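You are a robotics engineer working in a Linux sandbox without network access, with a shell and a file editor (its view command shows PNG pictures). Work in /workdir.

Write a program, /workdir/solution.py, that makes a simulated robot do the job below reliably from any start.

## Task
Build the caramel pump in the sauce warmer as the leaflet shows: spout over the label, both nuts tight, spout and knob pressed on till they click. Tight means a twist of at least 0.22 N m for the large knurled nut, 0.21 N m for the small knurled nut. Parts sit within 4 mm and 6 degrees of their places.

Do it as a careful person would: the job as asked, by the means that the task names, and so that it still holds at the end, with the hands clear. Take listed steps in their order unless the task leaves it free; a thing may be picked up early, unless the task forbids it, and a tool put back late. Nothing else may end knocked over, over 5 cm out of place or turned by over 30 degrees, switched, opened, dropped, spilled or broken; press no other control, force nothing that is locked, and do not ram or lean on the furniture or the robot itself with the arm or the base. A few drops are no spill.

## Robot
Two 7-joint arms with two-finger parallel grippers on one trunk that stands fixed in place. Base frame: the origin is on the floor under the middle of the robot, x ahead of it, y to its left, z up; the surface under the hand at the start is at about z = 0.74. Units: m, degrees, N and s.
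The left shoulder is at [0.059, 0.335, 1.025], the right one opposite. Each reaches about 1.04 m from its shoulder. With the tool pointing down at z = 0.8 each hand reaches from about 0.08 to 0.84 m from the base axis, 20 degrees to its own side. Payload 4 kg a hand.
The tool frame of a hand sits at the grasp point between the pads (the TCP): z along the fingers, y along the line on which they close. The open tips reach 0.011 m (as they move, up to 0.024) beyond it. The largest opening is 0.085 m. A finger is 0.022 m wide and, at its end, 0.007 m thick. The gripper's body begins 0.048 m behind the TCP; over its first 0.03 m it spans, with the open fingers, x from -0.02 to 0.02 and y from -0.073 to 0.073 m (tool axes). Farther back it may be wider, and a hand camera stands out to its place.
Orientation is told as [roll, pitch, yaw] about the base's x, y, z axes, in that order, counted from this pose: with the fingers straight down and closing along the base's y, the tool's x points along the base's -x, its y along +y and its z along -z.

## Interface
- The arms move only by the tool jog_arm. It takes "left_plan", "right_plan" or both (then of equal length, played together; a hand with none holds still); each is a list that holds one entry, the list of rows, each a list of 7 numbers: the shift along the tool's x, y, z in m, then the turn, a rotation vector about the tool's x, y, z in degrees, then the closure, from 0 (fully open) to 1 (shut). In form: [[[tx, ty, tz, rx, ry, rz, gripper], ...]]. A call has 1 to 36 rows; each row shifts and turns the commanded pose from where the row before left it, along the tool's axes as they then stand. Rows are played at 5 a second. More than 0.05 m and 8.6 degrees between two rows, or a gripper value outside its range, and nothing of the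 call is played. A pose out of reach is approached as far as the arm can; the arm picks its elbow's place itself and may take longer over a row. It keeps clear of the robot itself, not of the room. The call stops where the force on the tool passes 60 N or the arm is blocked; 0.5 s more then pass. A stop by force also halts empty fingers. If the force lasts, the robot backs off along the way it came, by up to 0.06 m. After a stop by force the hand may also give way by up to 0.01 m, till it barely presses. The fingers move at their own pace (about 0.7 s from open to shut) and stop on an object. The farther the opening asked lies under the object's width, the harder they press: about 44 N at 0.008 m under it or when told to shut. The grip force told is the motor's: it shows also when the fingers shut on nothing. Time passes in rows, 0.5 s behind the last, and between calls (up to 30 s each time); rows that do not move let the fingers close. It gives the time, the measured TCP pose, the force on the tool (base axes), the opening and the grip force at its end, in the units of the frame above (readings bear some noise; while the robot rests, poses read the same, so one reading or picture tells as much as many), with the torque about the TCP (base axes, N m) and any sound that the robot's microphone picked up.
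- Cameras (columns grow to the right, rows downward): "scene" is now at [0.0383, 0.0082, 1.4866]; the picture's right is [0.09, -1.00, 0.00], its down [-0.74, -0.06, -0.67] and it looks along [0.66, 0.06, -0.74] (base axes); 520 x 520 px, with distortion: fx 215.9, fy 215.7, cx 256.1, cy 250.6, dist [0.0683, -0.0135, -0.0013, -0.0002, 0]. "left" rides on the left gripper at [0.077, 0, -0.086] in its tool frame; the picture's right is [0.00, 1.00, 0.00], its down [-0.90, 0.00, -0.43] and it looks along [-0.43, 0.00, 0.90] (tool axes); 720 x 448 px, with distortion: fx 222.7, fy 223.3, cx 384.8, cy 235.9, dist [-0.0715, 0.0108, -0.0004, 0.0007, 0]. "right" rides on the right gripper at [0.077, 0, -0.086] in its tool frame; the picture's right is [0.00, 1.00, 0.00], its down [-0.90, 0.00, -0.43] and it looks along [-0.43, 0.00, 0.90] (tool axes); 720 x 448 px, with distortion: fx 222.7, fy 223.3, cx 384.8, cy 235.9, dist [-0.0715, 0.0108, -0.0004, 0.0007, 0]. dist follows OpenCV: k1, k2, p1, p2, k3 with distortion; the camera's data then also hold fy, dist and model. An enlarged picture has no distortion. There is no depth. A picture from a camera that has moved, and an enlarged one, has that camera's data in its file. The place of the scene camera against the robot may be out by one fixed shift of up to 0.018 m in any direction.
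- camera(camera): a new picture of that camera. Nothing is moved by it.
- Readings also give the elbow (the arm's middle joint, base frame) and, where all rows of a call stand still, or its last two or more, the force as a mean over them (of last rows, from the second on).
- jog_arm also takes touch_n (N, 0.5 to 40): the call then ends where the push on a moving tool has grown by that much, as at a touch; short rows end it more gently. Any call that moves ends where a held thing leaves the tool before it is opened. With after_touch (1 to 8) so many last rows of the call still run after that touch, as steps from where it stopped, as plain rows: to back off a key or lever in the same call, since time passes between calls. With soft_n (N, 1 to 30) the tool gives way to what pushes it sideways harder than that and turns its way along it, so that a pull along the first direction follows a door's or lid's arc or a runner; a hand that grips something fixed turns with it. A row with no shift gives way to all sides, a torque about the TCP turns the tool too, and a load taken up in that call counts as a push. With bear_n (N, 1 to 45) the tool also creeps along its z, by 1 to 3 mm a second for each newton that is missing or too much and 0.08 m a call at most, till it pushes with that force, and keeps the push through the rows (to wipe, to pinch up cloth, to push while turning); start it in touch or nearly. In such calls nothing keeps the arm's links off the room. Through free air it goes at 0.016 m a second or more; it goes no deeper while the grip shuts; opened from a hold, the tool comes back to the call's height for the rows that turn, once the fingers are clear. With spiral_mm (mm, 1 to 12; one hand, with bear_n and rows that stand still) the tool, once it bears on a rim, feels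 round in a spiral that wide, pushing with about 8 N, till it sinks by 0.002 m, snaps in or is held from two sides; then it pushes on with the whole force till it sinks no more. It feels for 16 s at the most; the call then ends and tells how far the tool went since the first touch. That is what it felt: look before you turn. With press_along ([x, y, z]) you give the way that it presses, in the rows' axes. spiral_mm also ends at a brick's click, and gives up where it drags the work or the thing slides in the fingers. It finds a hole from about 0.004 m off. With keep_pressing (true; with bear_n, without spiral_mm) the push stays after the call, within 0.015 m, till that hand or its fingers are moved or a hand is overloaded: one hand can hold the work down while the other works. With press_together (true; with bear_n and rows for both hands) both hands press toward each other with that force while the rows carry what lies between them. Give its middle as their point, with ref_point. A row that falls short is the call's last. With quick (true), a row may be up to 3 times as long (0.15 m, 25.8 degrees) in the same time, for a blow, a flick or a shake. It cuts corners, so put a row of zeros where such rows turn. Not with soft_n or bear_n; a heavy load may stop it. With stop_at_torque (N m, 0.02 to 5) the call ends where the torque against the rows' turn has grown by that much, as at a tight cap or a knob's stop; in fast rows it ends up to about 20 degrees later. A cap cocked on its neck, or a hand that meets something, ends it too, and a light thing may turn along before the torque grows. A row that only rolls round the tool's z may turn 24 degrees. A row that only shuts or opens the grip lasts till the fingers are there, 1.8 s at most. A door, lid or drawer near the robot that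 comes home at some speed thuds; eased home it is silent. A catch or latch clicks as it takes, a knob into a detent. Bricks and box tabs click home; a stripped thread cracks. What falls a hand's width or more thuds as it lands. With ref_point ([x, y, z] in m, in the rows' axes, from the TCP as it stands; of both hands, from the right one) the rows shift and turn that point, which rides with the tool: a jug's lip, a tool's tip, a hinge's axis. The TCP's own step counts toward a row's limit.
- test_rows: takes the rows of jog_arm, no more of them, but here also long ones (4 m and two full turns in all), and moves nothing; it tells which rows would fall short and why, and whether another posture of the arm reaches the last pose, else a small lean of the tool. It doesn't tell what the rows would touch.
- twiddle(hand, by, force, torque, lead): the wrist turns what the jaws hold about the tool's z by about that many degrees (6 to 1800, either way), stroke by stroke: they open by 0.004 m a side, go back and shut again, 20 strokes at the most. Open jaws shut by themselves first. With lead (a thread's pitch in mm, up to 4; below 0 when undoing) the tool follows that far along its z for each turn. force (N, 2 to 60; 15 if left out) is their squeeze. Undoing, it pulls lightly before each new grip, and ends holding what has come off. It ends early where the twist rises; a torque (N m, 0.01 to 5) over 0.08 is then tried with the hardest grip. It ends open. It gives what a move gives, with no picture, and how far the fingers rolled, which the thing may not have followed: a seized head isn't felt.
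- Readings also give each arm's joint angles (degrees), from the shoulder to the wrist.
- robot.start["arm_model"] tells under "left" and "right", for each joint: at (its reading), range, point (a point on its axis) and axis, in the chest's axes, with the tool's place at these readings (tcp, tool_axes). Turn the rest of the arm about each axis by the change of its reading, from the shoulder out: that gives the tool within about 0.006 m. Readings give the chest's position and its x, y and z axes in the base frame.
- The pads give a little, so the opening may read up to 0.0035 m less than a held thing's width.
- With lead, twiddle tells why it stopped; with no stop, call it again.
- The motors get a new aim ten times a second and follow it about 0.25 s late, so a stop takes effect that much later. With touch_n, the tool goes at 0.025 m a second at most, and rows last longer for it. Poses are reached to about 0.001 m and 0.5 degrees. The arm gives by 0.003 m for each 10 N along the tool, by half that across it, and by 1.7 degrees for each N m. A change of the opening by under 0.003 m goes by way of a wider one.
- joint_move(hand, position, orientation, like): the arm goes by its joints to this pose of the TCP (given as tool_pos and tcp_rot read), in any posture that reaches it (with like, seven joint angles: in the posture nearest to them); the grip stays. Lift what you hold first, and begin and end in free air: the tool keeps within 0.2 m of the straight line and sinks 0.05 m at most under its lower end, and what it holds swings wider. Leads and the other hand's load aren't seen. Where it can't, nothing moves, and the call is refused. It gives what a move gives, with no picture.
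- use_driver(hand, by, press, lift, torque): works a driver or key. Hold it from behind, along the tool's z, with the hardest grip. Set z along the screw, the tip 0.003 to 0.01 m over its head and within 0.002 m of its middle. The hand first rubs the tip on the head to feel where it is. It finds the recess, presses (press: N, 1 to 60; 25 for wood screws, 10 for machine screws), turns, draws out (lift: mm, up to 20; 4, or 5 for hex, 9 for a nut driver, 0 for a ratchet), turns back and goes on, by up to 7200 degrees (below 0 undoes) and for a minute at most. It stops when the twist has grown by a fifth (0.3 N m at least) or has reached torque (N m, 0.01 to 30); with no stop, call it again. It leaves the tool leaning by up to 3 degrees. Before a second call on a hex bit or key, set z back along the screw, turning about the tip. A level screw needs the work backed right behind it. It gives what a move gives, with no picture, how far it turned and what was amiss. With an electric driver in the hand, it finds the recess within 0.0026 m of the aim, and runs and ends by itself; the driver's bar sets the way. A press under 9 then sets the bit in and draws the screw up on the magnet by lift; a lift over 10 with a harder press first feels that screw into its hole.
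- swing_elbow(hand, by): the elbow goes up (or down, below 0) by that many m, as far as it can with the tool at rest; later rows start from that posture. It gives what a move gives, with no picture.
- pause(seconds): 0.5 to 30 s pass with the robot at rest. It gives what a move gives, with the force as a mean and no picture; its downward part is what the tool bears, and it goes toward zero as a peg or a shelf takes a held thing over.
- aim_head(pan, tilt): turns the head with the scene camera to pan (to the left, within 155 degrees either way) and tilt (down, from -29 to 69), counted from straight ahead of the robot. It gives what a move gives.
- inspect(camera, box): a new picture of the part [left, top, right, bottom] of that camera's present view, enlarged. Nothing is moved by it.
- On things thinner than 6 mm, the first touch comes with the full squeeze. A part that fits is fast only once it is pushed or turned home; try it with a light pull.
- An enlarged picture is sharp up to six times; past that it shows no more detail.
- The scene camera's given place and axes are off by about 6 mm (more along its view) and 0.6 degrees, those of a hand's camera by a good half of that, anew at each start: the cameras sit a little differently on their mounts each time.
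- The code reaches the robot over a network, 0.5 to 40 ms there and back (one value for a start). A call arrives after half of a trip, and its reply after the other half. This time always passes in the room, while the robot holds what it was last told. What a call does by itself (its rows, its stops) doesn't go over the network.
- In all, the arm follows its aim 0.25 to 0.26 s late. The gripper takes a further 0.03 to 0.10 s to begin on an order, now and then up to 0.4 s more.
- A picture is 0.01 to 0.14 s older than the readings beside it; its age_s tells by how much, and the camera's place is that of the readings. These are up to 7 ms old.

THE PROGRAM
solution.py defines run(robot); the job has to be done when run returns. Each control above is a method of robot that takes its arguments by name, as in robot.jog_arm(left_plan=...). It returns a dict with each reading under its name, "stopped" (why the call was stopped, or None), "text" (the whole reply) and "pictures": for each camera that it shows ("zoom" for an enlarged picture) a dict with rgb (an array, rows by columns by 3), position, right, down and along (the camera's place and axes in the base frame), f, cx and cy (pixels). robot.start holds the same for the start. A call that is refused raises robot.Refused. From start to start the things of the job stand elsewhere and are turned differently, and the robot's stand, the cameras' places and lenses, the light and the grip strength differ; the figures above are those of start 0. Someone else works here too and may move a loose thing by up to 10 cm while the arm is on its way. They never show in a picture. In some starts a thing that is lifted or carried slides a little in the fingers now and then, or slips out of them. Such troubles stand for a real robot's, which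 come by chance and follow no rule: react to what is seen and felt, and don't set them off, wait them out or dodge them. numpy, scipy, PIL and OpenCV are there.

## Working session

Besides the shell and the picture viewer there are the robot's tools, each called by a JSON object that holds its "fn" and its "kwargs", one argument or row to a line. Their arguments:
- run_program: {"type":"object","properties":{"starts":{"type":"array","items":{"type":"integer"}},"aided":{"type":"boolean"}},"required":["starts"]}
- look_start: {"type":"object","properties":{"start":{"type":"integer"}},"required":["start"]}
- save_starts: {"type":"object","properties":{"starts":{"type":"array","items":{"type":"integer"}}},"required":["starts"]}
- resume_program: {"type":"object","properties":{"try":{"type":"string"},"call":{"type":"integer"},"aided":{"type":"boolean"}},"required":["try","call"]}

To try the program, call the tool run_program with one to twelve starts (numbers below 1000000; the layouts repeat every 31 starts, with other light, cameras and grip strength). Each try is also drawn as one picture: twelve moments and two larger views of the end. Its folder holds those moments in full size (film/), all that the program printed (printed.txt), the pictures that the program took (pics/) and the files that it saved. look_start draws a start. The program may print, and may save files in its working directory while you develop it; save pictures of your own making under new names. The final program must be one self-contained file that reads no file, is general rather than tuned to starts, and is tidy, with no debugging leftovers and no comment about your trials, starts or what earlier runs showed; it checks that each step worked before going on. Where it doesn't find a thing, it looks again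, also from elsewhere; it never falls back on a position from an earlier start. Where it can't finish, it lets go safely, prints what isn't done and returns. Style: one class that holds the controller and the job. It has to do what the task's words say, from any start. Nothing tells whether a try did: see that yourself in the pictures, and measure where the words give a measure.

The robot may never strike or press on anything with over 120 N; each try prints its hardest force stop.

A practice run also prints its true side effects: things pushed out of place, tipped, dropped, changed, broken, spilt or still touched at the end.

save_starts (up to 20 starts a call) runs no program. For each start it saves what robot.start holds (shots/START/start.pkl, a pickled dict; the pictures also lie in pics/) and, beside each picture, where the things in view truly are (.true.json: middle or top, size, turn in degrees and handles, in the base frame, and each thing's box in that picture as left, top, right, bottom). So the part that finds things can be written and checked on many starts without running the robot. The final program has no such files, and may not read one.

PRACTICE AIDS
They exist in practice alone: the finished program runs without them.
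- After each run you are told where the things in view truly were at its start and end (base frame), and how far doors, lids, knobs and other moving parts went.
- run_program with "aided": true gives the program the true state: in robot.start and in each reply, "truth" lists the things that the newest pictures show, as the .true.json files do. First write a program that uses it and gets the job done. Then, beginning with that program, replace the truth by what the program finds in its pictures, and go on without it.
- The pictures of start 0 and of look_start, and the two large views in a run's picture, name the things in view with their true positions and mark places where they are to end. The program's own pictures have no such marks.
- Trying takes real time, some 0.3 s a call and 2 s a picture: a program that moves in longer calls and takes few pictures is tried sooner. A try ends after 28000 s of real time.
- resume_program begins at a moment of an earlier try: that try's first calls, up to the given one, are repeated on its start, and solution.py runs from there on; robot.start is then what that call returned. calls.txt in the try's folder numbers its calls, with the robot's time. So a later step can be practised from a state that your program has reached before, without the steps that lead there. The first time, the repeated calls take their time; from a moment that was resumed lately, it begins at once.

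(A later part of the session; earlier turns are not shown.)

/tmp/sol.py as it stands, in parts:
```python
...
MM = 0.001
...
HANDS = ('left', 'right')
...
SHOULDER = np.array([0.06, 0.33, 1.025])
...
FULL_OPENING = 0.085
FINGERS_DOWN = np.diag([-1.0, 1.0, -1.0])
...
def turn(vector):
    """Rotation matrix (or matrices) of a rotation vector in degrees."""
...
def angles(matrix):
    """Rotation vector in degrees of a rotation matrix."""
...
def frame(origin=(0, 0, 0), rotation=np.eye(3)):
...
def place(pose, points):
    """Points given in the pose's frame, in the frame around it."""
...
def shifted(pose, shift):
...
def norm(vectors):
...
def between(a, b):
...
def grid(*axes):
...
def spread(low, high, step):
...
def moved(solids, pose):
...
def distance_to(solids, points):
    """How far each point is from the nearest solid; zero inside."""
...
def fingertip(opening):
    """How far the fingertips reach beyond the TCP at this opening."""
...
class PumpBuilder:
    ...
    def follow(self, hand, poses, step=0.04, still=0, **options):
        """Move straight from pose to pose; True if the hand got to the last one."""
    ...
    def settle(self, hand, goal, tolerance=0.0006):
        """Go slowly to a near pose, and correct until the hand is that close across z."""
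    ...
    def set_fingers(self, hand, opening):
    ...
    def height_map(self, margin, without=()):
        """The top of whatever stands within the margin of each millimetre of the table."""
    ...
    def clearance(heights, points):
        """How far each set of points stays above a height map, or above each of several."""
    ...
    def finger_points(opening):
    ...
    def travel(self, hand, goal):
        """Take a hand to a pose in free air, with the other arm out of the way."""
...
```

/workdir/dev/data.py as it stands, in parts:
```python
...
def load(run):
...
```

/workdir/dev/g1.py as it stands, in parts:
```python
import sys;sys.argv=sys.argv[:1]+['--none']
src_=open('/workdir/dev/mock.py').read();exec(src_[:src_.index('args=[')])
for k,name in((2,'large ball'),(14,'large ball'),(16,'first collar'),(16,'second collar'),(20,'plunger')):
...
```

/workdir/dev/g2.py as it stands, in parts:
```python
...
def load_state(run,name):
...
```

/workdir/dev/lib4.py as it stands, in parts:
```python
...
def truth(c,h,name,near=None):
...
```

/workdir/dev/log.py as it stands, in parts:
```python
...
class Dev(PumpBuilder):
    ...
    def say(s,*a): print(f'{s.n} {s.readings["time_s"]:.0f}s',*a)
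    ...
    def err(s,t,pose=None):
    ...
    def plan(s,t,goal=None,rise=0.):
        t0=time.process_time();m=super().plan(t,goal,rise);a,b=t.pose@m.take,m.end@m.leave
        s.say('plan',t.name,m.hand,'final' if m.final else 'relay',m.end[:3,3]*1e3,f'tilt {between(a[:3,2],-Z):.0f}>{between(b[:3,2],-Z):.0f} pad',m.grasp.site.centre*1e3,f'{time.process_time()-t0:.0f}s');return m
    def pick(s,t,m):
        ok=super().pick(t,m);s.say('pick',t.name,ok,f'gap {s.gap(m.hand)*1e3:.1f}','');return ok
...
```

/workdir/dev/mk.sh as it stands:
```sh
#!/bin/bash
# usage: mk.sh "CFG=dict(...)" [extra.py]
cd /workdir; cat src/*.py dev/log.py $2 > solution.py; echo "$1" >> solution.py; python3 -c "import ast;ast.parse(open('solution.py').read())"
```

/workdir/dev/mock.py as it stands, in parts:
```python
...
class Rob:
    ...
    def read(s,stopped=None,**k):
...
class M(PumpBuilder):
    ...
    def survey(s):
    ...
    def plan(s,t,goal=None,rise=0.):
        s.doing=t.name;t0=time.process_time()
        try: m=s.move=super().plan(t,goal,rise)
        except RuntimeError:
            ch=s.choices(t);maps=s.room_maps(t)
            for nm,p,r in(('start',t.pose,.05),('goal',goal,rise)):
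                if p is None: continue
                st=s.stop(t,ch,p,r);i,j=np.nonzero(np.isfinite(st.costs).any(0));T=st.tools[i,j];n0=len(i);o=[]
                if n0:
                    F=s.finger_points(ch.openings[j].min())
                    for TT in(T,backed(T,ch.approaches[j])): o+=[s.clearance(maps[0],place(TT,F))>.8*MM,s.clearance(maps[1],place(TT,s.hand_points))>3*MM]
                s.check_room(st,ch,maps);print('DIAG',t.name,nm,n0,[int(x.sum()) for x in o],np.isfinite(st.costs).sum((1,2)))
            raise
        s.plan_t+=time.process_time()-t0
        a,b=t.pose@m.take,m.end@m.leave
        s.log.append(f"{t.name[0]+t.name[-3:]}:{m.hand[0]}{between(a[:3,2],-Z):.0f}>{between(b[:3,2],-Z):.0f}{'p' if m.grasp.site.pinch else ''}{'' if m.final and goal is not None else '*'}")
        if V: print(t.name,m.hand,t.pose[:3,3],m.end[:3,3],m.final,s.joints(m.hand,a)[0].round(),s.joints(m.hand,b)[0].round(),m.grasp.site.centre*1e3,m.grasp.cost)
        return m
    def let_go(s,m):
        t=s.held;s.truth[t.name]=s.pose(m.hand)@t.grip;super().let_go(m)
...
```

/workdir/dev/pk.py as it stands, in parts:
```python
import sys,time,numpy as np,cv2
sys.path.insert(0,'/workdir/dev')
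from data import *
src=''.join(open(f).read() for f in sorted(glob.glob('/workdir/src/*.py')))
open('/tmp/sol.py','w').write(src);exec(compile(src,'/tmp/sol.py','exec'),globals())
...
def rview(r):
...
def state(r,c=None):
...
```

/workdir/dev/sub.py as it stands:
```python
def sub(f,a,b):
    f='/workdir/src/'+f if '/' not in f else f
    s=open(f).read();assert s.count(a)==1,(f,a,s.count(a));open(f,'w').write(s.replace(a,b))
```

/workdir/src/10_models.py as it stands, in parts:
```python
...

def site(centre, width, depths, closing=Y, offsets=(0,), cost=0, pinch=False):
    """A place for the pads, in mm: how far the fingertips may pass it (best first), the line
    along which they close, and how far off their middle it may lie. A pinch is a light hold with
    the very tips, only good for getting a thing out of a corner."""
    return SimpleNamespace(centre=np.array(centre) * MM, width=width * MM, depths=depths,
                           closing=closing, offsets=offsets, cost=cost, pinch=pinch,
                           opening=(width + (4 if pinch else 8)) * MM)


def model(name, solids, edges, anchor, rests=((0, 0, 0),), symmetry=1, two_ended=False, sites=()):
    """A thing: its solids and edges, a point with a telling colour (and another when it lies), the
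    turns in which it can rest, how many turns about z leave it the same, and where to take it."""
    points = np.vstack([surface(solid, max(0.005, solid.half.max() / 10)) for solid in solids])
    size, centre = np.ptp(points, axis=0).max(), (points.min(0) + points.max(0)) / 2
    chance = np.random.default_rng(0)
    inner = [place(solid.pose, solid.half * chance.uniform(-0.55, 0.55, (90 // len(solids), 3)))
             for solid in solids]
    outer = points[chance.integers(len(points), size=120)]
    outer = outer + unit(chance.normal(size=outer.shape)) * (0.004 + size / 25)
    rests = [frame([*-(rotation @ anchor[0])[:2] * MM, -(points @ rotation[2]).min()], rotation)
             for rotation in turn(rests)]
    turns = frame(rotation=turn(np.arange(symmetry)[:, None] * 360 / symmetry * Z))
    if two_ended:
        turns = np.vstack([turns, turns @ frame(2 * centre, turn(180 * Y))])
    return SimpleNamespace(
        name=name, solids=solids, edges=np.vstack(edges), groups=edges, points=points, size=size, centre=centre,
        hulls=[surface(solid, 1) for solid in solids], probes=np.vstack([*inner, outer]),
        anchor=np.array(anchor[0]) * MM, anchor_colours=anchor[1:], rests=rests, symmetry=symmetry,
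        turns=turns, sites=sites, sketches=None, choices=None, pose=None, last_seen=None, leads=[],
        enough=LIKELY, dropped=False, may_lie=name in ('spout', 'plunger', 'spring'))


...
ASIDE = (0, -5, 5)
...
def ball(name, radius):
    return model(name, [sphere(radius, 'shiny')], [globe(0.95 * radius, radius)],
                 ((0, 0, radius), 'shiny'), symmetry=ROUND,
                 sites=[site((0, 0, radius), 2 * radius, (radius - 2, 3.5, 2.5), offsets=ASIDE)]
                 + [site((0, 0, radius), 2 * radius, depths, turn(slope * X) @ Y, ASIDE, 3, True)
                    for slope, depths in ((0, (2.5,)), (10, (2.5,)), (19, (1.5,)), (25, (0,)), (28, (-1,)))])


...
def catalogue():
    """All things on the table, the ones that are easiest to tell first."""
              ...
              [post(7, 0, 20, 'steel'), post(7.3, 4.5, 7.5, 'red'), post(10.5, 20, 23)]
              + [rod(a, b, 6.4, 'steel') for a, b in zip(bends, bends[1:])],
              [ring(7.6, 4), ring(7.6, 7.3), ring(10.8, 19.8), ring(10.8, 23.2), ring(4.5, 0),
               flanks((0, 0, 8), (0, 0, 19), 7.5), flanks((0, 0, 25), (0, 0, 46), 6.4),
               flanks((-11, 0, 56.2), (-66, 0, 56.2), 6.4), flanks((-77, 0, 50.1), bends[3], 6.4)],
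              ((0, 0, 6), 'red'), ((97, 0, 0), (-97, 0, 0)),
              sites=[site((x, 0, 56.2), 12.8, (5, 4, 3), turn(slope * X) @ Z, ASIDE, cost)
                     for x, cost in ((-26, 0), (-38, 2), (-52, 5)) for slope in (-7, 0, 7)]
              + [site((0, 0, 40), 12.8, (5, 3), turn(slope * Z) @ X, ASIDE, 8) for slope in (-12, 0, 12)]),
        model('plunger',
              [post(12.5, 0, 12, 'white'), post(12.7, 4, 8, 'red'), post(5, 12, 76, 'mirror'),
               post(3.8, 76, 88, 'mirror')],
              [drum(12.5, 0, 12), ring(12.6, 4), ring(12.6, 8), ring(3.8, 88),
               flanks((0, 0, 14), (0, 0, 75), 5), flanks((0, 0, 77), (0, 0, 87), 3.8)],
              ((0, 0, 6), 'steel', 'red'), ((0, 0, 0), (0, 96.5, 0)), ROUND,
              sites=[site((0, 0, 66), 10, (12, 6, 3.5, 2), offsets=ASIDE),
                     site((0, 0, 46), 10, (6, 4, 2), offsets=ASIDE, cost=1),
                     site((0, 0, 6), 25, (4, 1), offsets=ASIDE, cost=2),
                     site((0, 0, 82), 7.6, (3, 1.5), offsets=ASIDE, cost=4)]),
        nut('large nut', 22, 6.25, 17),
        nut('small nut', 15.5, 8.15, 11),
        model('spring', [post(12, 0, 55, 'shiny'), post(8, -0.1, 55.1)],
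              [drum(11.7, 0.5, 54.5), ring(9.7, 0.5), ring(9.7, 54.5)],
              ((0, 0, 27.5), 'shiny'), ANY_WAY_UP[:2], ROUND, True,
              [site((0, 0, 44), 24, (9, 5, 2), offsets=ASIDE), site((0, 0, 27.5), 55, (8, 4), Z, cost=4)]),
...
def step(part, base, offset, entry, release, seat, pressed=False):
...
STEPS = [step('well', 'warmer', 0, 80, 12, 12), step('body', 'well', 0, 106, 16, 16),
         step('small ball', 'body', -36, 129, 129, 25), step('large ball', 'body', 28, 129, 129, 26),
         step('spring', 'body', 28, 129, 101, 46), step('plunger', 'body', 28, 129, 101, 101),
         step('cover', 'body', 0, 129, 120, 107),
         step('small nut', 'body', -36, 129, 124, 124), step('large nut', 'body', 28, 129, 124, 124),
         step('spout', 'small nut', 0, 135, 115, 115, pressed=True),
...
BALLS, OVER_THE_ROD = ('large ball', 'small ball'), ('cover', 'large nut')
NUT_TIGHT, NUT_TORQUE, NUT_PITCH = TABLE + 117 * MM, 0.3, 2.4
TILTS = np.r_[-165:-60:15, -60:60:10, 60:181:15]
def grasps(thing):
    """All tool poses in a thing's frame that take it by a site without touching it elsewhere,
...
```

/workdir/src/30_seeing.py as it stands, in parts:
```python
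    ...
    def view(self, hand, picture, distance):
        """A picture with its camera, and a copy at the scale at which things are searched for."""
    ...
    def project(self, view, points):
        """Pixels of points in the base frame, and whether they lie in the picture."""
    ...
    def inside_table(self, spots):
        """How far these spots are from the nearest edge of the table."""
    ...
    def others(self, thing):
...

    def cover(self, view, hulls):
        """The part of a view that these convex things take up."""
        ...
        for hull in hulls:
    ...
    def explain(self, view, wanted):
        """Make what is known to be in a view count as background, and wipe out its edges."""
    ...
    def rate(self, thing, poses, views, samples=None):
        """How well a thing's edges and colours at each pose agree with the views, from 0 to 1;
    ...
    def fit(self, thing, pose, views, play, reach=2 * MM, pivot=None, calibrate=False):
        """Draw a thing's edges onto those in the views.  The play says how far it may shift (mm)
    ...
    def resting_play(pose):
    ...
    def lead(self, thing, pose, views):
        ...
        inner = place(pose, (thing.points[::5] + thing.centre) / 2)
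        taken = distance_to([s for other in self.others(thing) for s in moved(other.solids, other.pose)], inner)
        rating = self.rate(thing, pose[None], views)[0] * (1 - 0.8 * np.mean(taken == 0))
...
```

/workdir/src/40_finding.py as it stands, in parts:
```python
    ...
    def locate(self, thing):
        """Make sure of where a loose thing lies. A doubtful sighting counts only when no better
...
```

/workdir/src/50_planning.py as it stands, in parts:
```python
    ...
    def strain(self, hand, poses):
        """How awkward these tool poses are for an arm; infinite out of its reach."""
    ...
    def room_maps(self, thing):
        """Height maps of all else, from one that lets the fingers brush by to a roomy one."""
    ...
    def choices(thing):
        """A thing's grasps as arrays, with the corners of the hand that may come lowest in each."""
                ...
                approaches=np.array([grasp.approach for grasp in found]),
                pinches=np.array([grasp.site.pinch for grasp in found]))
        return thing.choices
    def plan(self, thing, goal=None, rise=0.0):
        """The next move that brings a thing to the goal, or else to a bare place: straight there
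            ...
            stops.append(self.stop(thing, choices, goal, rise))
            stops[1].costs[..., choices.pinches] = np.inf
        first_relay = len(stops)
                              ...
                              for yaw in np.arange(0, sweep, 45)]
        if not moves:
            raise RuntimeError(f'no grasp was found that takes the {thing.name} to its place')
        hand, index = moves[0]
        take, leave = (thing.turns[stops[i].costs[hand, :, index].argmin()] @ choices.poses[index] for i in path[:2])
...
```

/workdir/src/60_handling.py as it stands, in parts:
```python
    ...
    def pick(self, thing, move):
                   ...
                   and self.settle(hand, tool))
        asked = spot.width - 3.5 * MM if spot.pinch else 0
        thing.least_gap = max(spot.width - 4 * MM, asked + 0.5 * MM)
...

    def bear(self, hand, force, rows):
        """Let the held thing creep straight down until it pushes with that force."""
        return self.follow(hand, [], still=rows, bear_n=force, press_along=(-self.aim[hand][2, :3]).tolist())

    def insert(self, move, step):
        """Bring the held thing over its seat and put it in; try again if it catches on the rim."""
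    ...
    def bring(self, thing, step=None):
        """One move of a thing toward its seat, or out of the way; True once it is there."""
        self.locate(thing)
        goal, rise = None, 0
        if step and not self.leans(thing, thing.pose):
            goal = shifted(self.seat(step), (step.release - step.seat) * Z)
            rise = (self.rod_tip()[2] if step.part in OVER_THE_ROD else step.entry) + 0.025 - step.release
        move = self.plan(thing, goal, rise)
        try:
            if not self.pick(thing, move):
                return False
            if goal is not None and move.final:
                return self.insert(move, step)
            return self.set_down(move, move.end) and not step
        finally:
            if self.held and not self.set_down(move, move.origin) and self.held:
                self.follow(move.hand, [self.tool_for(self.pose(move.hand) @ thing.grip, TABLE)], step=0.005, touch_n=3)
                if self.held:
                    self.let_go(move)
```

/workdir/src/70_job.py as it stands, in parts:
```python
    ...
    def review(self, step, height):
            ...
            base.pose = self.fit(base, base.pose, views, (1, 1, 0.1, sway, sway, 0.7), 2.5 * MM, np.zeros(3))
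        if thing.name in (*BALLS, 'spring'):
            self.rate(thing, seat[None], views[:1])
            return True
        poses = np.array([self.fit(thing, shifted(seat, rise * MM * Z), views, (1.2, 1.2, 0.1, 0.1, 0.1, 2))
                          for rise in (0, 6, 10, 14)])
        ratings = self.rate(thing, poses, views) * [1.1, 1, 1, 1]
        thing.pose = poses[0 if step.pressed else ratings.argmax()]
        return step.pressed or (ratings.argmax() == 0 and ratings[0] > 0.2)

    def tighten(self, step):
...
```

```bash
cd /workdir && cp -r src /tmp/src_025 && cat > /tmp/e1.py <<'E'
import sys;sys.path.insert(0,'/workdir/dev')
from sub import sub
M='10_models.py'
sub(M,'''def site(centre, width, depths, closing=Y, offsets=(0,), cost=0, pinch=False):
    """A place for the pads, in mm: how far the fingertips may pass it (best first), the line
    along which they close, and how far off their middle it may lie. A pinch is a light hold with
    the very tips, only good for getting a thing out of a corner."""
    return SimpleNamespace(centre=np.array(centre) * MM, width=width * MM, depths=depths,
                           closing=closing, offsets=offsets, cost=cost, pinch=pinch,
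                           opening=(width + (4 if pinch else 8)) * MM)
''','''def site(centre, width, depths, closing=Y, offsets=(0,), cost=0, hold='firm'):
    """A place for the pads, in mm: how far the fingertips may pass it (best first), the line
    along which they close, and how far off their middle it may lie.  Only a firm hold puts a part
    in; a makeshift one, or a light pinch with the very tips, serves to get it out of a corner."""
    return SimpleNamespace(centre=np.array(centre) * MM, width=width * MM, depths=depths,
                           closing=closing, offsets=offsets, cost=cost, hold=hold,
                           opening=(width + (4 if hold == 'pinch' else 8)) * MM)
''')
sub(M,"turn(slope * X) @ Y, ASIDE, 3, True)","turn(slope * X) @ Y, ASIDE, 3, 'pinch')")
sub(M,"""              + [site((0, 0, 40), 12.8, (5, 3), turn(slope * Z) @ X, ASIDE, 8) for slope in (-12, 0, 12)]),""",
"""              + [site(centre, width, (4, 2), turn(slant * Y) @ turn(slope * Z) @ X, ASIDE, 5, 'makeshift')
                 for centre, width, slant in (((0, 0, 7), 14.6, 0), ((-82, 0, 41.7), 12.8, 30.7))
                 for slope in (-10, 0, 10)]),""")
sub(M,"""                     site((0, 0, 82), 7.6, (3, 1.5), offsets=ASIDE, cost=4)]),""",
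"""                     site((0, 0, 82), 7.6, (3, 1.5), offsets=ASIDE, cost=4),
                     site((9, 0, 6), 12, (1.5,), Z, ASIDE, 4, 'makeshift')]),""")
sub(M,"edges=np.vstack(edges), groups=edges, points","edges=np.vstack(edges), points")
P='50_planning.py'
sub(P,"pinches=np.array([grasp.site.pinch for grasp in found]))","firm=np.array([grasp.site.hold == 'firm' for grasp in found]))")
sub(P,"stops[1].costs[..., choices.pinches] = np.inf","stops[1].costs[..., ~choices.firm] = np.inf")
sub(P,"""        if not moves:
            raise RuntimeError(f'no grasp was found that takes the {thing.name} to its place')
""","""        if not moves:
            return None
""")
sub(P,"""        if a grasp suits both ends, or first to the table to be taken anew.\"\"\"""","""        if a grasp suits both ends, or first to the table to be taken anew; None if there is none.\"\"\"""")
open('/workdir/src/'+P,'a').write('''
    def ways_out(self, thing):
        """Short shifts along which a thing is free to slide, those to more room and reach first."""
        ways = 0.04 * turn(np.arange(0, 360, 30)[:, None] * Z) @ X
        points = place(thing.pose, thing.points) + 2 * MM * Z
        room = distance_to(self.obstacles(thing), points + np.multiply.outer((0, 0.3, 0.6, 1), ways)[:, :, None])
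        inside, ends = (room == 0).sum(2), points.mean(0) + ways
        merit = (np.minimum(room[-1], 0.05).mean(1) + np.minimum(self.inside_table(ends), 0.08)
                 - np.maximum(norm(np.abs(ends[:, :2]) - SHOULDER[:2]), 0.65))
        return [ways[index] for index in np.argsort(-merit) if inside[:, index].max() == inside[0, index]]

    def plan_drag(self, thing):
        """A hand, its pose with the shut fingertips on top of a thing, and the way to draw it."""
        hulls = [place(thing.pose, hull) for hull in thing.hulls]
        tops = np.array([[*hull.mean(0)[:2], hull[:, 2].max()] for hull in hulls])
        which, yaw, lean = grid(range(len(tops)), range(0, 360, 30), range(-45, 46, 15)).T
        axes = turn(yaw[:, None] * Z) @ turn(lean[:, None] * Y) @ FINGERS_DOWN
        lowest_edge = fingertip(0) * axes[..., 2] + 0.011 * np.sign(lean)[:, None] * axes[..., 0] * -1
        tools = frame(tops[which] - lowest_edge, axes)
        outer = np.vstack([self.hand_points, self.finger_points(0)])
        costs = np.abs(lean) / 20 + 60 * norm(tops[which] - place(thing.pose, thing.centre[None]))
        costs[self.clearance(self.height_map(0), place(tools, outer)) < -2 * MM] = np.inf
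        maps = self.room_maps(thing)[2:]
        for way in self.ways_out(thing):
            path = shifted(tools, np.array([0.04 * Z, 0 * way, way / 2, way])[:, None])
            tight = self.clearance(maps, place(path, outer)).min(1) < MM
            totals = np.array([self.strain(hand, path).max(0) for hand in HANDS]) + costs
            totals += np.where(tight[0], np.inf, [4, 1] @ tight[1:])
            if np.isfinite(totals.min()):
                side, index = np.unravel_index(totals.argmin(), totals.shape)
                return HANDS[side], tools[index], way
        raise RuntimeError(f'no hand gets at the {thing.name}')
''')
S='30_seeing.py'
sub(S,"""    def cover(self, view, hulls):""","""    def obstacles(self, thing):
        return [solid for other in self.others(thing) for solid in moved(other.solids, other.pose)]

    def cover(self, view, hulls):""")
sub(S,"distance_to([s for other in self.others(thing) for s in moved(other.solids, other.pose)], inner)","distance_to(self.obstacles(thing), inner)")
H='60_handling.py'
sub(H,"if spot.pinch else 0","if spot.hold == 'pinch' else 0")
sub(H,'''    def bear(self, hand, force, rows):
        """Let the held thing creep straight down until it pushes with that force."""
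        return self.follow(hand, [], still=rows, bear_n=force, press_along=(-self.aim[hand][2, :3]).tolist())
''','''    def bear(self, hand, force, rows, path=()):
        """Let the hand creep straight down until it pushes with that force, and keep it so."""
        return self.follow(hand, path, 0.004, rows, bear_n=force, press_along=(-self.aim[hand][2, :3]).tolist())

    def drag(self, thing):
        """Draw a thing that no grasp gets at into the open, with a light push on its top."""
        print(f'The {thing.name} cannot be taken where it lies.')
        hand, tool, way = self.plan_drag(thing)
        self.opening[hand], self.failed_grasps = 0, []
        if self.travel(hand, shifted(tool, 0.03 * Z)) and self.settle(hand, shifted(tool, 0.012 * Z), MM):
            self.follow(hand, [shifted(tool, -0.008 * Z)], step=0.002, touch_n=2)
            self.bear(hand, 3, 0, [self.aim[hand]] * 3 + [shifted(self.aim[hand], way)])
            self.follow(hand, [shifted(self.aim[hand], 0.04 * Z)], step=0.01)
            thing.pose, thing.dropped, thing.may_lie = shifted(thing.pose, 0.7 * way), True, True
        self.set_fingers(hand, FULL_OPENING)
''')
sub(H,"""        move = self.plan(thing, goal, rise)
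        try:""","""        move = self.plan(thing, goal, rise)
        if move is None or len(self.failed_grasps) > 3:
            self.drag(thing)
            return False
        try:""")
F='40_finding.py'
sub(F,"""                self.locate(thing)

""","""                self.locate(thing)
        self.compare_balls()

    def compare_balls(self):
        \"\"\"Let the two balls change names if their close views fit better that way.\"\"\"
        balls, leads = [self.things[name] for name in BALLS], []
        sightings = [(ball.pose, ball.views) for ball in balls]
        for ball in balls:
            ball.pose = None
        for ball, (pose, views) in product(balls, sightings):
            self.explain(views[0], ball)
            starts = shifted(pose, grid((-2, 0, 2), (-2, 0, 2), [0]) * MM)
            fits = [self.fit(ball, start, views, self.resting_play(pose)) for start in starts]
            leads.append(max((self.lead(ball, pose, views) for pose in fits), key=lambda lead: lead.rating))
        pairs = (leads[0], leads[3]), (leads[1], leads[2])
        for ball, lead in zip(balls, max(pairs, key=lambda pair: pair[0].rating * pair[1].rating)):
            ball.pose = lead.pose

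""")
J='70_job.py'
sub(J,"""        if thing.name in (*BALLS, 'spring'):
            self.rate(thing, seat[None], views[:1])
            return True
""","""        if thing.name in GLINTS:
            return any(self.shows_in_tube(step, view) for view in views[:1])
""")
sub(J,"""        ratings = self.rate(thing, poses, views) * [1.1, 1, 1, 1]
        thing.pose = poses[0 if step.pressed else ratings.argmax()]
        return step.pressed or (ratings.argmax() == 0 and ratings[0] > 0.2)
""","""        felt_home = step.pressed or step.part == 'plunger'
        ratings = self.rate(thing, poses, views) * [2 if felt_home else 1.1, 1, 1, 1]
        thing.pose = poses[ratings.argmax()]
        return ratings.argmax() == 0 and ratings[0] > 0.2

    def shows_in_tube(self, step, view):
        \"\"\"Whether a part deep in a tube shows from above, by its glint against the tube's wall.\"\"\"
        radius, bore, contrast = GLINTS[step.part]
        seat, top = self.seat(step), self.things[step.part].points[:, 2].max()
        around = turn(np.arange(0, 360, 15)[:, None, None] * Z * np.ones((1, 1, 1))[0]) @ X
        grey = cv2.GaussianBlur(np.float32(view.sharp).mean(2), (0, 0), 1)

        def brightest(radii, height):
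            points = place(seat, around * np.array(radii)[:, None] * MM + height * Z)
            pixels = np.float32((self.project(view, points)[0] + 0.5) * view.zoom - 0.5)
            return cv2.remap(grey, pixels, None, cv2.INTER_LINEAR).max(1)

        wall = brightest([bore], (step.entry - step.seat + top) / 2)
        return np.percentile(brightest(radius + spread(-2, 2, 0.5), top), 75) > contrast * np.median(wall)
""")
sub(J,"turn(np.arange(0, 360, 15)[:, None, None] * Z * np.ones((1, 1, 1))[0]) @ X","(turn(np.arange(0, 360, 15)[:, None] * Z) @ X)[:, None]")
sub(M,"NUT_TIGHT, NUT_TORQUE","""# Parts that end deep in a tube: how far from the axis they glint, the tube's bore, and the least
# brightness of the glint against the tube's wall.
GLINTS = {'small ball': (1.5, 8.3, 0.35), 'large ball': (1.5, 13.7, 0.45), 'spring': (10.6, 13.7, 1.15)}
NUT_TIGHT, NUT_TORQUE""")
sub(P,"fingertip(0) * axes[..., 2] + 0.011 * np.sign(lean)[:, None] * axes[..., 0] * -1","fingertip(0) * axes[..., 2] - 0.011 * np.sign(lean)[:, None] * axes[..., 0]")
E
python3 /tmp/e1.py && cat > dev/w4.py <<'E'
from g2 import *
D=pickle.load(open('/tmp/tubes.pk','rb'))
for run,seq in D:
    o=[]
    for (r,k),ks in zip(seq,([2],[2],[3],[3,4],[4])):
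        c=state(r);v=rview(r);o+=[int(c.shows_in_tube(STEPS[k],v)) for k in ks]
    print(o,end=' ')
print()
for run,name in (('025_start44','spout'),('025_start51','plunger'),('025_start45','small ball')):
    c,t=load_state(run,name);st=[s for s in STEPS if s.part==name][0];t0=time.time()
    m=c.plan(t,shifted(c.seat(st),(st.release-st.seat)*Z),st.entry+.025-st.release) if name!='small ball' else c.plan(t)
    print(run,m and (m.hand,m.grasp.site.centre,m.grasp.site.hold,m.final,m.end[:3,3],between((t.pose@m.take)[:3,2],-Z)),time.time()-t0)
    t0=time.time();h,tool,way=c.plan_drag(t);print('  drag',h,tool[:3,3],tool[:3,2],way,place(tool,c.finger_points(0))[:,2].min(),time.time()-t0)
E
python3 dev/w4.py; python3 - <<'E'
import sys;sys.path.insert(0,'/workdir/dev')
from pk import *
import collections
for t in catalogue():
    if t.name in('spout','plunger'): print(t.name,collections.Counter(tuple((g.site.centre*1e3).round()) for g in grasps(t)))
E
grep -h "review \(spout\|knob\|plunger\)" runs/025_*/log.txt | cut -c1-60 | awk '{print $4,$6,$7,$8,$9}' | sort | tr '\n' ';'
```

```text
[0, 1, 0, 1, 0, 1] [0, 1, 0, 1, 0, 1] [0, 1, 0, 1, 0, 1] [0, 1, 0, 1, 0, 1] [0, 1, 0, 1, 0, 1] [0, 1, 0, 1, 0, 1] [0, 1, 0, 1, 0, 1] [0, 1, 0, 1, 0, 1] [0, 1, 0, 1, 0, 1] [0, 1, 0, 1, 0, 1] [0, 1, 0, 1, 0, 1] 
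025_start44 ('right', array([-0.08,  0.  ,  0.04]), 'makeshift', False, array([0.36, 0.11, 0.75]), np.float64(21.734776242291414)) 14.265690326690674
  drag right [ 0.85 -0.24  0.78] [ 0.43  0.25 -0.87] [-0.04  0.    0.  ] 0.7524830649214792 2.103139638900757
025_start51 ('right', array([0.01, 0.  , 0.01]), 'makeshift', False, array([ 0.42, -0.24,  0.75]), np.float64(16.471993638281848)) 10.083442449569702
  drag right [ 0.58 -0.15  0.78] [ 0.    0.71 -0.71] [-0.03 -0.02  0.  ] 0.7575333480451037 1.5043575763702393
025_start45 None 3.6000399589538574
spout Counter({(np.float64(-38.0), np.float64(0.0), np.float64(56.0)): 946, (np.float64(-26.0), np.float64(0.0), np.float64(56.0)): 894, (np.float64(-52.0), np.float64(0.0), np.float64(56.0)): 864, (np.float64(-82.0), np.float64(0.0), np.float64(42.0)): 660, (np.float64(0.0), np.float64(0.0), np.float64(7.0)): 520})
plunger Counter({(np.float64(0.0), np.float64(0.0), np.float64(66.0)): 286, (np.float64(0.0), np.float64(0.0), np.float64(46.0)): 201, (np.float64(0.0), np.float64(0.0), np.float64(6.0)): 144, (np.float64(0.0), np.float64(0.0), np.float64(82.0)): 82, (np.float64(9.0), np.float64(0.0), np.float64(6.0)): 9})
knob [58. 55. 44. 32.];knob [67. 64. 53. 43.];knob [77. 74. 61. 50.];knob [77. 75. 64. 51.];knob [77. 76. 64. 52.];knob [78. 76. 65. 51.];knob [78. 77. 63. 49.];knob [79. 77. 63. 50.];knob [79. 77. 63. 50.];plunger [38. 36. 32. 31.];plunger [38. 42. 39. 40.];plunger [42. 35. 33. 32.];plunger [42. 35. 34. 33.];plunger [42. 37. 35. 35.];plunger [42. 38. 36. 36.];plunger [44. 39. 38. 36.];plunger [45. 37. 35. 34.];plunger [45. 38. 36. 34.];plunger [46. 38. 36. 35.];spout [57. 44. 37. 31.];spout [59. 43. 34. 31.];spout [59. 45. 33. 27.];spout [60. 45. 33. 27.];spout [61. 45. 34. 31.];spout [61. 45. 35. 30.];spout [61.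 45. 35. 33.];spout [65. 49. 33. 29.];spout [66. 49. 39. 34.];Traceback (most recent call last):
  File "/workdir/dev/w4.py", line 13, in <module>
    t0=time.time();h,tool,way=c.plan_drag(t);print('  drag',h,tool[:3,3],tool[:3,2],way,place(tool,c.finger_points(0))[:,2].min(),time.time()-t0)
                              ~~~~~~~~~~~^^^
  File "/tmp/sol.py", line 1351, in plan_drag
    raise RuntimeError(f'no hand gets at the {thing.name}')
RuntimeError: no hand gets at the small ball
```

```bash
cd /workdir && python3 - <<'E'
import sys;sys.path.insert(0,'/workdir/dev')
from sub import sub
L='/workdir/dev/log.py'
sub(L,"t0=time.process_time();m=super().plan(t,goal,rise);a,b=","t0=time.process_time();m=super().plan(t,goal,rise)\n        if m is None: s.say('plan',t.name,None);return None\n        a,b=")
sub(L,"    def pick(s,t,m):","""    def plan_drag(s,t):
        h,tool,way=super().plan_drag(t);s.say('drag',t.name,h,tool[:3,3]*1e3,f'tilt {between(tool[:3,2],-Z):.0f}',way*1e3);return h,tool,way
    def compare_balls(s):
        a=s.things['large ball'].pose;super().compare_balls();s.say('balls swapped',norm((a-s.things['large ball'].pose)[:3,3])>.01,*[s.err(s.things[b]) for b in BALLS])
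    def pick(s,t,m):""")
K='/workdir/dev/mock.py'
s=open(K).read()
a=s.index("        try: m=s.move=super().plan");b=s.index("        s.plan_t+=")
s=s[:a]+"        m=s.move=super().plan(t,goal,rise)\n        if m is None: return None\n"+s[b:]
s=s.replace("m.grasp.site.pinch else ''","m.grasp.site.hold=='pinch' else 'm' if m.grasp.site.hold!='firm' else ''")
s=s.replace("    def let_go(s,m):","""    def shows_in_tube(s,*a): return True
    def drag(s,t):
        h,tool,way=s.plan_drag(t);s.log.append('DRAG');s.travel(h,shifted(tool,.03*Z));s.truth[t.name]=t.pose=shifted(t.pose,way);s.failed_grasps=[]
    def let_go(s,m):""")
open(K,'w').write(s)
E
cat > dev/x3.py <<'E'
def build(s):
    s.survey()
    for n in ('plunger','spout','large ball','small nut','first collar','cover','spring'):
        t=s.things[n]
        if n in('plunger','spring') and abs(t.pose[2,2])>.9: continue
        try:
            s.locate(t);a=t.pose.copy();s.drag(t);s.locate(t)
            s.say('DRAGGED',n,place(t.pose-a,t.centre[None])[0]*1e3,norm(angles(t.pose[:3,:3]@a[:3,:3].T)).round())
        except RuntimeError as e: s.say(e)
Dev.build=build
E
dev/mk.sh "" dev/x3.py; (python3 dev/mock.py 13 19 20 29 2 14 > /tmp/mock1.txt 2>&1 &)
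```

```text
(no output)
```

{"fn": "run_program", "kwargs": {
  "starts": [51,44,45,50],
  "aided": true
}}

```text
start 51: the program ran to its end; ended at 367 s after 142 calls; force stops 0; side effects: none; picture: runs/026_start51/film.png
truly, at the start (base frame, m): sauce well middle [0.568, 0.114, 0.787], turned -169.0 degrees; pump body middle [0.727, 0.135, 0.796], turned 166.0 degrees; large valve ball middle [0.479, 0.105, 0.749], turned 81.0 degrees; small valve ball middle [0.687, -0.241, 0.746], turned 160.0 degrees; pump spring middle [0.873, -0.321, 0.767], turned -151.0 degrees; pump plunger middle [0.579, -0.143, 0.749], turned -82.0 degrees; pump cover middle [0.652, 0.288, 0.745], turned -160.0 degrees; portion collar middle [0.84, -0.269, 0.746], turned -67.0 degrees; portion collar middle [0.562, -0.53, 0.746], turned -123.0 degrees; large knurled nut middle [0.501, -0.094, 0.749], turned 79.0 degrees; small knurled nut middle [0.645, -0.411, 0.749], turned 108.0 degrees; pump spout middle [0.81, -0.456, 0.749], turned -82.0 degrees; brown pump knob middle [0.738, -0.268, 0.752], turned -40.0 degrees; leaflet middle [0.895, 0.207, 0.873], turned -88.0 degrees
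truly, at the end (base frame, m): sauce well middle [0.634, 0.107, 0.787], turned -165.0 degrees; pump body middle [0.727, 0.135, 0.796], turned 166.0 degrees; large valve ball middle [0.464, 0.097, 0.749], turned 134.0 degrees; small valve ball middle [0.687, -0.241, 0.746], turned 160.0 degrees; pump spring middle [0.873, -0.321, 0.767], turned -151.0 degrees; pump plunger middle [0.579, -0.147, 0.749], turned -79.0 degrees; pump cover middle [0.652, 0.324, 0.745], turned -160.0 degrees; portion collar middle [0.807, -0.289, 0.746], turned -67.0 degrees; portion collar middle [0.562, -0.53, 0.746], turned -123.0 degrees; large knurled nut middle [0.501, -0.094, 0.749], turned 79.0 degrees; small knurled nut middle [0.675, -0.393, 0.749], turned 108.0 degrees; pump spout middle [0.773, -0.456, 0.749], turned -82.0 degrees; brown pump knob middle [0.738, -0.268, 0.752], turned -40.0 degrees; leaflet middle [0.895, 0.207, 0.873], turned -88.0 degrees
tool changed by as much as was asked; the c   drag
142 367s study cover True 0.85 v1 moved 9 err[0.3 1.3 0.1] tilt 0.0/0 yaw0.5
142 367s DRAGGED cover [-0.3 36.5  0.2] 0.0
142 367s end cpu 77 39 pics

start 44: the program ran to its end; ended at 280 s after 114 calls; force stops 0; side effects: none; picture: runs/026_start44/film.png
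truly, at the start (base frame, m): sauce well middle [0.636, 0.261, 0.787], turned 89.0 degrees; pump body middle [0.462, 0.196, 0.796], turned -158.0 degrees; large valve ball middle [0.475, 0.002, 0.749], turned -122.0 degrees; small valve ball middle [0.589, -0.273, 0.746], turned 162.0 degrees; pump spring middle [0.57, -0.022, 0.767], turned -65.0 degrees; pump plunger middle [0.48, -0.163, 0.792], turned -95.0 degrees; pump cover middle [0.56, 0.465, 0.745], turned -143.0 degrees; portion collar middle [0.531, 0.06, 0.746], turned -67.0 degrees; portion collar middle [0.45, 0.021, 0.746], turned 89.0 degrees; large knurled nut middle [0.793, -0.07, 0.749], turned -13.0 degrees; small knurled nut middle [0.782, 0.044, 0.749], turned 56.0 degrees; pump spout middle [0.869, -0.224, 0.749], turned 34.0 degrees; brown pump knob middle [0.706, 0.026, 0.752], turned 123.0 degrees; drying board middle [0.462, -0.147, 0.753], turned -80.0 degrees; leaflet middle [0.855, 0.357, 0.873], turned -95.0 degrees
truly, at the end (base frame, m): sauce well middle [0.636, 0.261, 0.787], turned 89.0 degrees; pump body middle [0.462, 0.196, 0.796], turned -158.0 degrees; large valve ball middle [0.494, 0.003, 0.749], turned -70.0 degrees; small valve ball middle [0.589, -0.273, 0.746], turned 162.0 degrees; pump spring middle [0.57, -0.022, 0.767], turned -65.0 degrees; pump plunger middle [0.48, -0.163, 0.792], turned -95.0 degrees; pump cover middle [0.592, 0.465, 0.745], turned -144.0 degrees; portion collar middle [0.531, 0.06, 0.746], turned -67.0 degrees; portion collar middle [0.436, 0.046, 0.746], turned 89.0 degrees; large knurled nut middle [0.793, -0.07, 0.749], turned -13.0 degrees; small knurled nut middle [0.766, 0.077, 0.749], turned 57.0 degrees; pump spout middle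 [0.827, -0.242, 0.749], turned 44.0 degrees; brown pump knob middle [0.706, 0.026, 0.752], turned 123.0 degrees; leaflet middle [0.855, 0.357, 0.873], turned -95.0 degrees; green pop mould middle [0.567, -0.805, 0.79], turned -90.0 degrees
l changed by as much as was asked; the c   drag
114 280s study cover True 0.87 v1 moved 4 err[ 0.6 -0.1  0. ] tilt 0.0/0 yaw0.2
114 280s DRAGGED cover [32.4 -0.3 -0. ] 1.0
114 280s end cpu 71 34 pics

start 45: the program ran to its end; ended at 258 s after 104 calls; force stops 0; side effects: none; picture: runs/026_start45/film.png
truly, at the start (base frame, m): sauce well middle [0.394, -0.076, 0.787], turned -118.0 degrees; pump body middle [0.665, 0.231, 0.796], turned 166.0 degrees; large valve ball middle [0.657, -0.069, 0.761], turned 60.0 degrees; small valve ball middle [0.589, -0.231, 0.746], turned -99.0 degrees; pump spring middle [0.816, -0.297, 0.767], turned -176.0 degrees; pump plunger middle [0.789, -0.218, 0.784], turned -174.0 degrees; pump cover middle [0.487, 0.366, 0.745], turned -50.0 degrees; portion collar middle [0.429, -0.228, 0.746], turned -82.0 degrees; portion collar middle [0.753, -0.408, 0.746], turned -132.0 degrees; large knurled nut middle [0.859, -0.095, 0.749], turned -150.0 degrees; small knurled nut middle [0.593, -0.529, 0.749], turned -34.0 degrees; pump spout middle [0.692, -0.204, 0.749], turned -148.0 degrees; brown pump knob middle [0.641, -0.373, 0.752], turned 34.0 degrees; drying board middle [0.525, -0.325, 0.753], turned -90.0 degrees; leaflet middle [0.833, 0.205, 0.873], turned -86.0 degrees
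truly, at the end (base frame, m): sauce well middle [0.394, -0.076, 0.787], turned -118.0 degrees; pump body middle [0.665, 0.231, 0.796], turned 166.0 degrees; large valve ball middle [0.657, -0.069, 0.761], turned 60.0 degrees; small valve ball middle [0.589, -0.231, 0.746], turned -99.0 degrees; pump spring middle [0.816, -0.297, 0.767], turned -176.0 degrees; pump plunger middle [0.789, -0.218, 0.784], turned -174.0 degrees; pump cover middle [0.52, 0.365, 0.745], turned -50.0 degrees; portion collar middle [0.396, -0.247, 0.746], turned -82.0 degrees; portion collar middle [0.753, -0.408, 0.746], turned -132.0 degrees; large knurled nut middle [0.859, -0.095, 0.749], turned -150.0 degrees; small knurled nut middle [0.626, -0.529, 0.749], turned -34.0 degrees; pump spout middle [0.692, -0.242, 0.749], turned -149.0 degrees; brown pump knob middle [0.641, -0.373, 0.752], turned 34.0 degrees; leaflet middle [0.833, 0.205, 0.873], turned -86.0 degrees
l changed by as much as was asked; the c   drag
104 258s study cover True 0.85 v1 moved 6 err[ 0.7 -0.4  0. ] tilt 0.0/0 yaw0.0
104 258s DRAGGED cover [33.4 -1.5  0.2] 0.0
104 258s end cpu 85 32 pics

start 50: the program ran to its end; ended at 301 s after 131 calls; force stops 0; side effects: none; picture: runs/026_start50/film.png
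truly, at the start (base frame, m): sauce well middle [0.704, 0.107, 0.787], turned 46.0 degrees; pump body middle [0.551, 0.129, 0.796], turned -85.0 degrees; large valve ball middle [0.642, -0.388, 0.749], turned -66.0 degrees; small valve ball middle [0.601, -0.302, 0.754], turned -117.0 degrees; pump spring middle [0.494, -0.294, 0.752], turned -91.0 degrees; pump plunger middle [0.442, -0.2, 0.784], turned 132.0 degrees; pump cover middle [0.65, 0.31, 0.745], turned 134.0 degrees; portion collar middle [0.767, -0.381, 0.746], turned 68.0 degrees; portion collar middle [0.42, -0.136, 0.746], turned 69.0 degrees; large knurled nut middle [0.469, -0.022, 0.749], turned -109.0 degrees; small knurled nut middle [0.403, -0.306, 0.749], turned 175.0 degrees; pump spout middle [0.878, -0.267, 0.749], turned -129.0 degrees; brown pump knob middle [0.693, -0.244, 0.752], turned -140.0 degrees; drying board middle [0.568, -0.323, 0.753], turned -89.0 degrees
truly, at the end (base frame, m): sauce well middle [0.704, 0.107, 0.787], turned 46.0 degrees; pump body middle [0.551, 0.129, 0.796], turned -85.0 degrees; large valve ball middle [0.661, -0.388, 0.749], turned -103.0 degrees; small valve ball middle [0.601, -0.302, 0.754], turned -117.0 degrees; pump spring middle [0.462, -0.294, 0.752], turned -90.0 degrees; pump plunger middle [0.442, -0.2, 0.784], turned 132.0 degrees; pump cover middle [0.683, 0.31, 0.745], turned 132.0 degrees; portion collar middle [0.767, -0.381, 0.746], turned 68.0 degrees; portion collar middle [0.451, -0.117, 0.746], turned 70.0 degrees; large knurled nut middle [0.469, -0.022, 0.749], turned -109.0 degrees; small knurled nut middle [0.372, -0.324, 0.749], turned 174.0 degrees; pump spout middle [0.84, -0.267, 0.749], turned -128.0 degrees;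 brown pump knob middle [0.693, -0.244, 0.752], turned -140.0 degrees; drying board middle [0.568, -0.323, 0.753], turned -89.0 degrees
ol changed by as much as was asked; the    drag
131 301s study spring True 0.48 v1 moved 5 err[-0.1 -0.5 -0.1] tilt 90.0/90
131 301s DRAGGED spring [-32.7  -0.7  -0. ] 1.0
131 301s end cpu 75 36 pics
```

```bash
cd /workdir && for d in runs/026_*; do echo "# $d"; grep -v "stock\|calib\|study .* True 0\.[5-9]" $d/log.txt | sed 's/stopped in row \([0-9]*\) (.* hand): the force on the tool changed by as much as was asked; the/touch r\1/' | grep -v "cannot be\|touch r" | cut -c1-150; done; cat /tmp/mock1.txt
```

```text
# runs/026_start44
53 160s balls swapped False err[-0.5  0.4  0. ] tilt 0.0/0 err[0.9 0.2 0.5] tilt 0.0/0
55 165s drag spout right [ 849.1 -241.5  779.2] tilt 30 [-40.   0.   0.]
65 184s DRAGGED spout [-42.2 -17.8  -0.2] 10.0
67 189s drag large ball left [474.4   2.  782.3] tilt 0 [40.  0.  0.]
76 215s DRAGGED large ball [19.6  1.8 -0. ] 0.0
78 219s drag small nut left [785.7  42.3 784.4] tilt 15 [-20.   34.6   0. ]
89 236s DRAGGED small nut [-16.   32.6   0. ] 1.0
91 241s drag first collar left [450.5  22.  776.4] tilt 0 [-20.   34.6   0. ]
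102 258s DRAGGED first collar [-14.2  24.5   0. ] 0.0
104 263s drag cover left [560.2 465.2 774.4] tilt 0 [40.  0.  0.]
114 280s DRAGGED cover [32.4 -0.3 -0. ] 1.0
114 280s end cpu 71 34 pics
# runs/026_start45
53 167s balls swapped True err[-0.  -1.1 -0.1] tilt 0.0/0 err[ 0.1 -0.7  0.5] tilt 0.0/0
55 171s drag spout right [ 709.7 -191.   777.3] tilt 0 [ -0. -40.   0.]
65 189s DRAGGED spout [  0.4 -37.9  -0.1] 0.0
67 192s no hand gets at the large ball
69 197s drag small nut right [ 592.4 -529.3  782.4] tilt 0 [40.  0.  0.]
78 213s DRAGGED small nut [33.2 -0.5  0. ] 0.0
80 218s drag first collar right [ 429.3 -228.5  776.4] tilt 0 [-34.6 -20.    0. ]
90 234s DRAGGED first collar [-33.5 -19.3  -0. ] 0.0
93 241s drag cover left [487.3 366.1 774.3] tilt 0 [40.  0.  0.]
104 258s DRAGGED cover [33.4 -1.5  0.2] 0.0
104 258s end cpu 85 32 pics
# runs/026_start50
49 149s study spout True 0.49 v1 moved 1 err[-1.4 -0.6 -0. ] tilt 95.9/97
51 154s study spring True 0.46 v1 moved 1 err[ 0.7  0.  -0.1] tilt 90.0/90
55 159s balls swapped False err[0.7 0.1 0. ] tilt 0.0/0 err[-0.3 -2.2  0.8] tilt 0.0/0
57 165s drag spout right [ 887.7 -246.5  779.7] tilt 30 [-40.   0.   0.]
66 184s study spout True 0.48 v1 moved 10 err[-1.4 -2.2  0.3] tilt 96.9/97
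66 184s DRAGGED spout [-38.3  -1.7   0. ] 2.0
68 188s drag large ball right [ 643.  -388.1  782.3] tilt 0 [40.  0.  0.]
79 205s DRAGGED large ball [18.5 -0.3 -0. ] 0.0
81 209s drag small nut right [ 398.8 -306.4  784.4] tilt 15 [-34.6 -20.    0. ]
89 224s DRAGGED small nut [-30.4 -18.3   0. ] 1.0
91 228s drag first collar right [ 420.  -136.3  776.5] tilt 0 [34.6 20.   0. ]
102 246s DRAGGED first collar [31.8 19.  -0. ] 1.0
105 256s drag cover left [650.7 309.3 774.3] tilt 0 [40.  0.  0.]
118 275s DRAGGED cover [32.3 -0.2  0.1] 2.0
121 284s study spring True 0.45 v1 moved 0 err[ 0.7  0.2 -0. ] tilt 90.0/90
121 284s drag spring right [ 494.7 -293.8  788.3] tilt 0 [-40.   0.   0.]
131 301s study spring True 0.48 v1 moved 5 err[-0.1 -0.5 -0.1] tilt 90.0/90
131 301s DRAGGED spring [-32.7  -0.7  -0. ] 1.0
131 301s end cpu 75 36 pics
# runs/026_start51
57 182s balls swapped False err[ 0.6  1.  -0. ] tilt 0.0/0 err[ 0.3 -0.2  0.5] tilt 0.0/0
61 191s drag plunger left [ 529.9 -145.1  773.6] tilt 45 [-34.6 -20.    0. ]
78 238s DRAGGED plunger [ 0.5 -3.  -0.1] 2.0
80 244s drag spout right [ 806.7 -431.1  779. ] tilt 15 [-40.   0.   0.]
89 261s study spout True 0.47 v1 moved 8 err[ 0.5 -1.5  0.4] tilt 96.4/97
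89 261s DRAGGED spout [-35.2  -2.3   0.2] 2.0
92 273s drag large ball left [479.2 106.1 782.3] tilt 0 [-34.6 -20.    0. ]
103 291s DRAGGED large ball [-14.6  -8.7   0. ] 0.0
106 300s drag small nut right [ 644.3 -409.9  782.4] tilt 0 [34.6 20.   0. ]
116 317s DRAGGED small nut [30.2 17.1  0. ] 0.0
118 322s drag first collar right [ 843.7 -268.7  778.5] tilt 15 [-34.6 -20.    0. ]
128 338s DRAGGED first collar [-33.  -19.3  -0. ] 0.0
131 349s drag cover left [652.6 288.8 774.2] tilt 0 [ 0. 40.  0.]
142 367s DRAGGED cover [-0.3 36.5  0.2] 0.0
142 367s end cpu 77 39 pics
13 well:l0>0 body:l0>0 sall:r10>10 lall:l20>20 sing:l0>0 pger:l0>0 cver:l0>0 snut:l10>10 lnut:r20>20 sout:r15>15m* sout:l7>90 flar:l10>10 slar:l0>0 knob:l10>10 | 813s 263c 82p plan81s  
19 well:l10>10 body:r15>15 sall:r0>0 lall:r10>10 sing:r40>50 pger:r10>10 cver:l10>10 snut:r0>0 lnut:r10>10 sout:r13>13m* sout:l7>90 flar:r10>10 slar:r10>10 knob:r10>10 | 751s 254c 78p plan79s  
20 well:l10>10 body:r30>30 sall:r0>0 lall:l10>10 sing:r20>20 pger:r7>90 cver:l10>10 snut:r0>0 lnut:r10>10 sout:r15>15* sout:l7>90 flar:r15>15 slar:r10>10 knob:r10>10 | 785s 260c 79p plan68s  ['HIT warmer by plunger']
29 well:l0>0 body:l15>15 sall:r0>0 lall:r0>0 sing:r0>0 pger:r7>90 cver:l0>0 snut:r0>0 lnut:r10>10 sout:r0>0* sout:l7>90 flar:r0>0 slar:r0>0 knob:r0>0 | 757s 255c 78p plan66s  
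2 lall:r10>10p* well:r10>10 body:l15>15 sall:r0>0 lall:r10>10 sing:r20>20 pger:r30>30 cver:l10>10 snut:l10>10 lnut:l10>10 sout:l7>90 flar:r10>10 slar:r10>10 knob:r10>10 | 765s 258c 78p plan68s  
```

```bash
cd /workdir && python3 - <<'E'
import sys;sys.path.insert(0,'/workdir/dev')
from sub import sub
P='50_planning.py'
sub(P,"which, yaw, lean = grid(range(len(tops)), range(0, 360, 30), range(-45, 46, 15)).T","which, yaw, lean, aside = grid(range(len(tops)), range(0, 360, 30), range(-45, 46, 15), (-9, 0, 9)).T")
sub(P,"""        lowest_edge = fingertip(0) * axes[..., 2] - 0.011 * np.sign(lean)[:, None] * axes[..., 0]
        tools = frame(tops[which] - lowest_edge, axes)
""","""        tools = frame(tops[which] - fingertip(0) * axes[..., 2] - aside[:, None] * MM * axes[..., 0], axes)
""")
sub(P,"costs = np.abs(lean) / 20 + 60 * norm(","costs = np.abs(lean) / 20 + np.abs(aside) / 9 + 100 * norm(")
E
sed -i 's/^D=pickle.*/D=[]/; s/(.025_start45.,.small ball.)/("026_start45","large ball")/; s/name!=.small ball./name!="large ball"/' dev/w4.py; python3 dev/w4.py 2>&1 | tail -7; dev/mk.sh "CFG=dict(limit=2200)"
```

```text
Traceback (most recent call last):
  File "/workdir/dev/w4.py", line 13, in <module>
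    t0=time.time();h,tool,way=c.plan_drag(t);print('  drag',h,tool[:3,3],tool[:3,2],way,place(tool,c.finger_points(0))[:,2].min(),time.time()-t0)
                              ~~~~~~~~~~~^^^
  File "/tmp/sol.py", line 1350, in plan_drag
    raise RuntimeError(f'no hand gets at the {thing.name}')
RuntimeError: no hand gets at the large ball
```

```bash
cd /workdir && python3 dev/w4.py 2>&1 | head -8; cat > /tmp/t.py <<'E'
import sys;sys.path.insert(0,'/workdir/dev')
from g2 import *
c,t=load_state('026_start45','large ball');print(t.pose[:3,3]-c.things['warmer'].pose[:3,3],c.ways_out(t))
m=c.plan(t);print(m and (m.hand,m.grasp.site.hold,m.grasp.site.closing,between((t.pose@m.take)[:3,2],-Z)))
E
python3 /tmp/t.py
```

```text
025_start44 ('right', array([-0.08,  0.  ,  0.04]), 'makeshift', False, array([0.36, 0.11, 0.75]), np.float64(21.734776242291414)) 15.693197011947632
  drag right [ 0.84 -0.25  0.77] [ 0.43  0.25 -0.87] [-0.04  0.    0.  ] 0.7469830649214791 8.100080013275146
025_start51 ('right', array([0.01, 0.  , 0.01]), 'makeshift', False, array([ 0.42, -0.24,  0.75]), np.float64(16.471993638281848)) 9.877294063568115
  drag right [ 0.58 -0.15  0.78] [ 0.  0. -1.] [-0.03 -0.02  0.  ] 0.7575333480451037 5.010659456253052
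026_start45 ('right', array([0.  , 0.  , 0.01]), 'pinch', True, array([0.67, 0.08, 0.74]), np.float64(28.00013250968575)) 6.058513879776001
Traceback (most recent call last):
  File "/workdir/dev/w4.py", line 13, in <module>
[ 0.05 -0.01  0.01] [array([-0.04,  0.  ,  0.  ]), array([-0.03,  0.02,  0.  ])]
('right', 'pinch', array([0.  , 0.88, 0.47]), np.float64(28.00013250968575))
```

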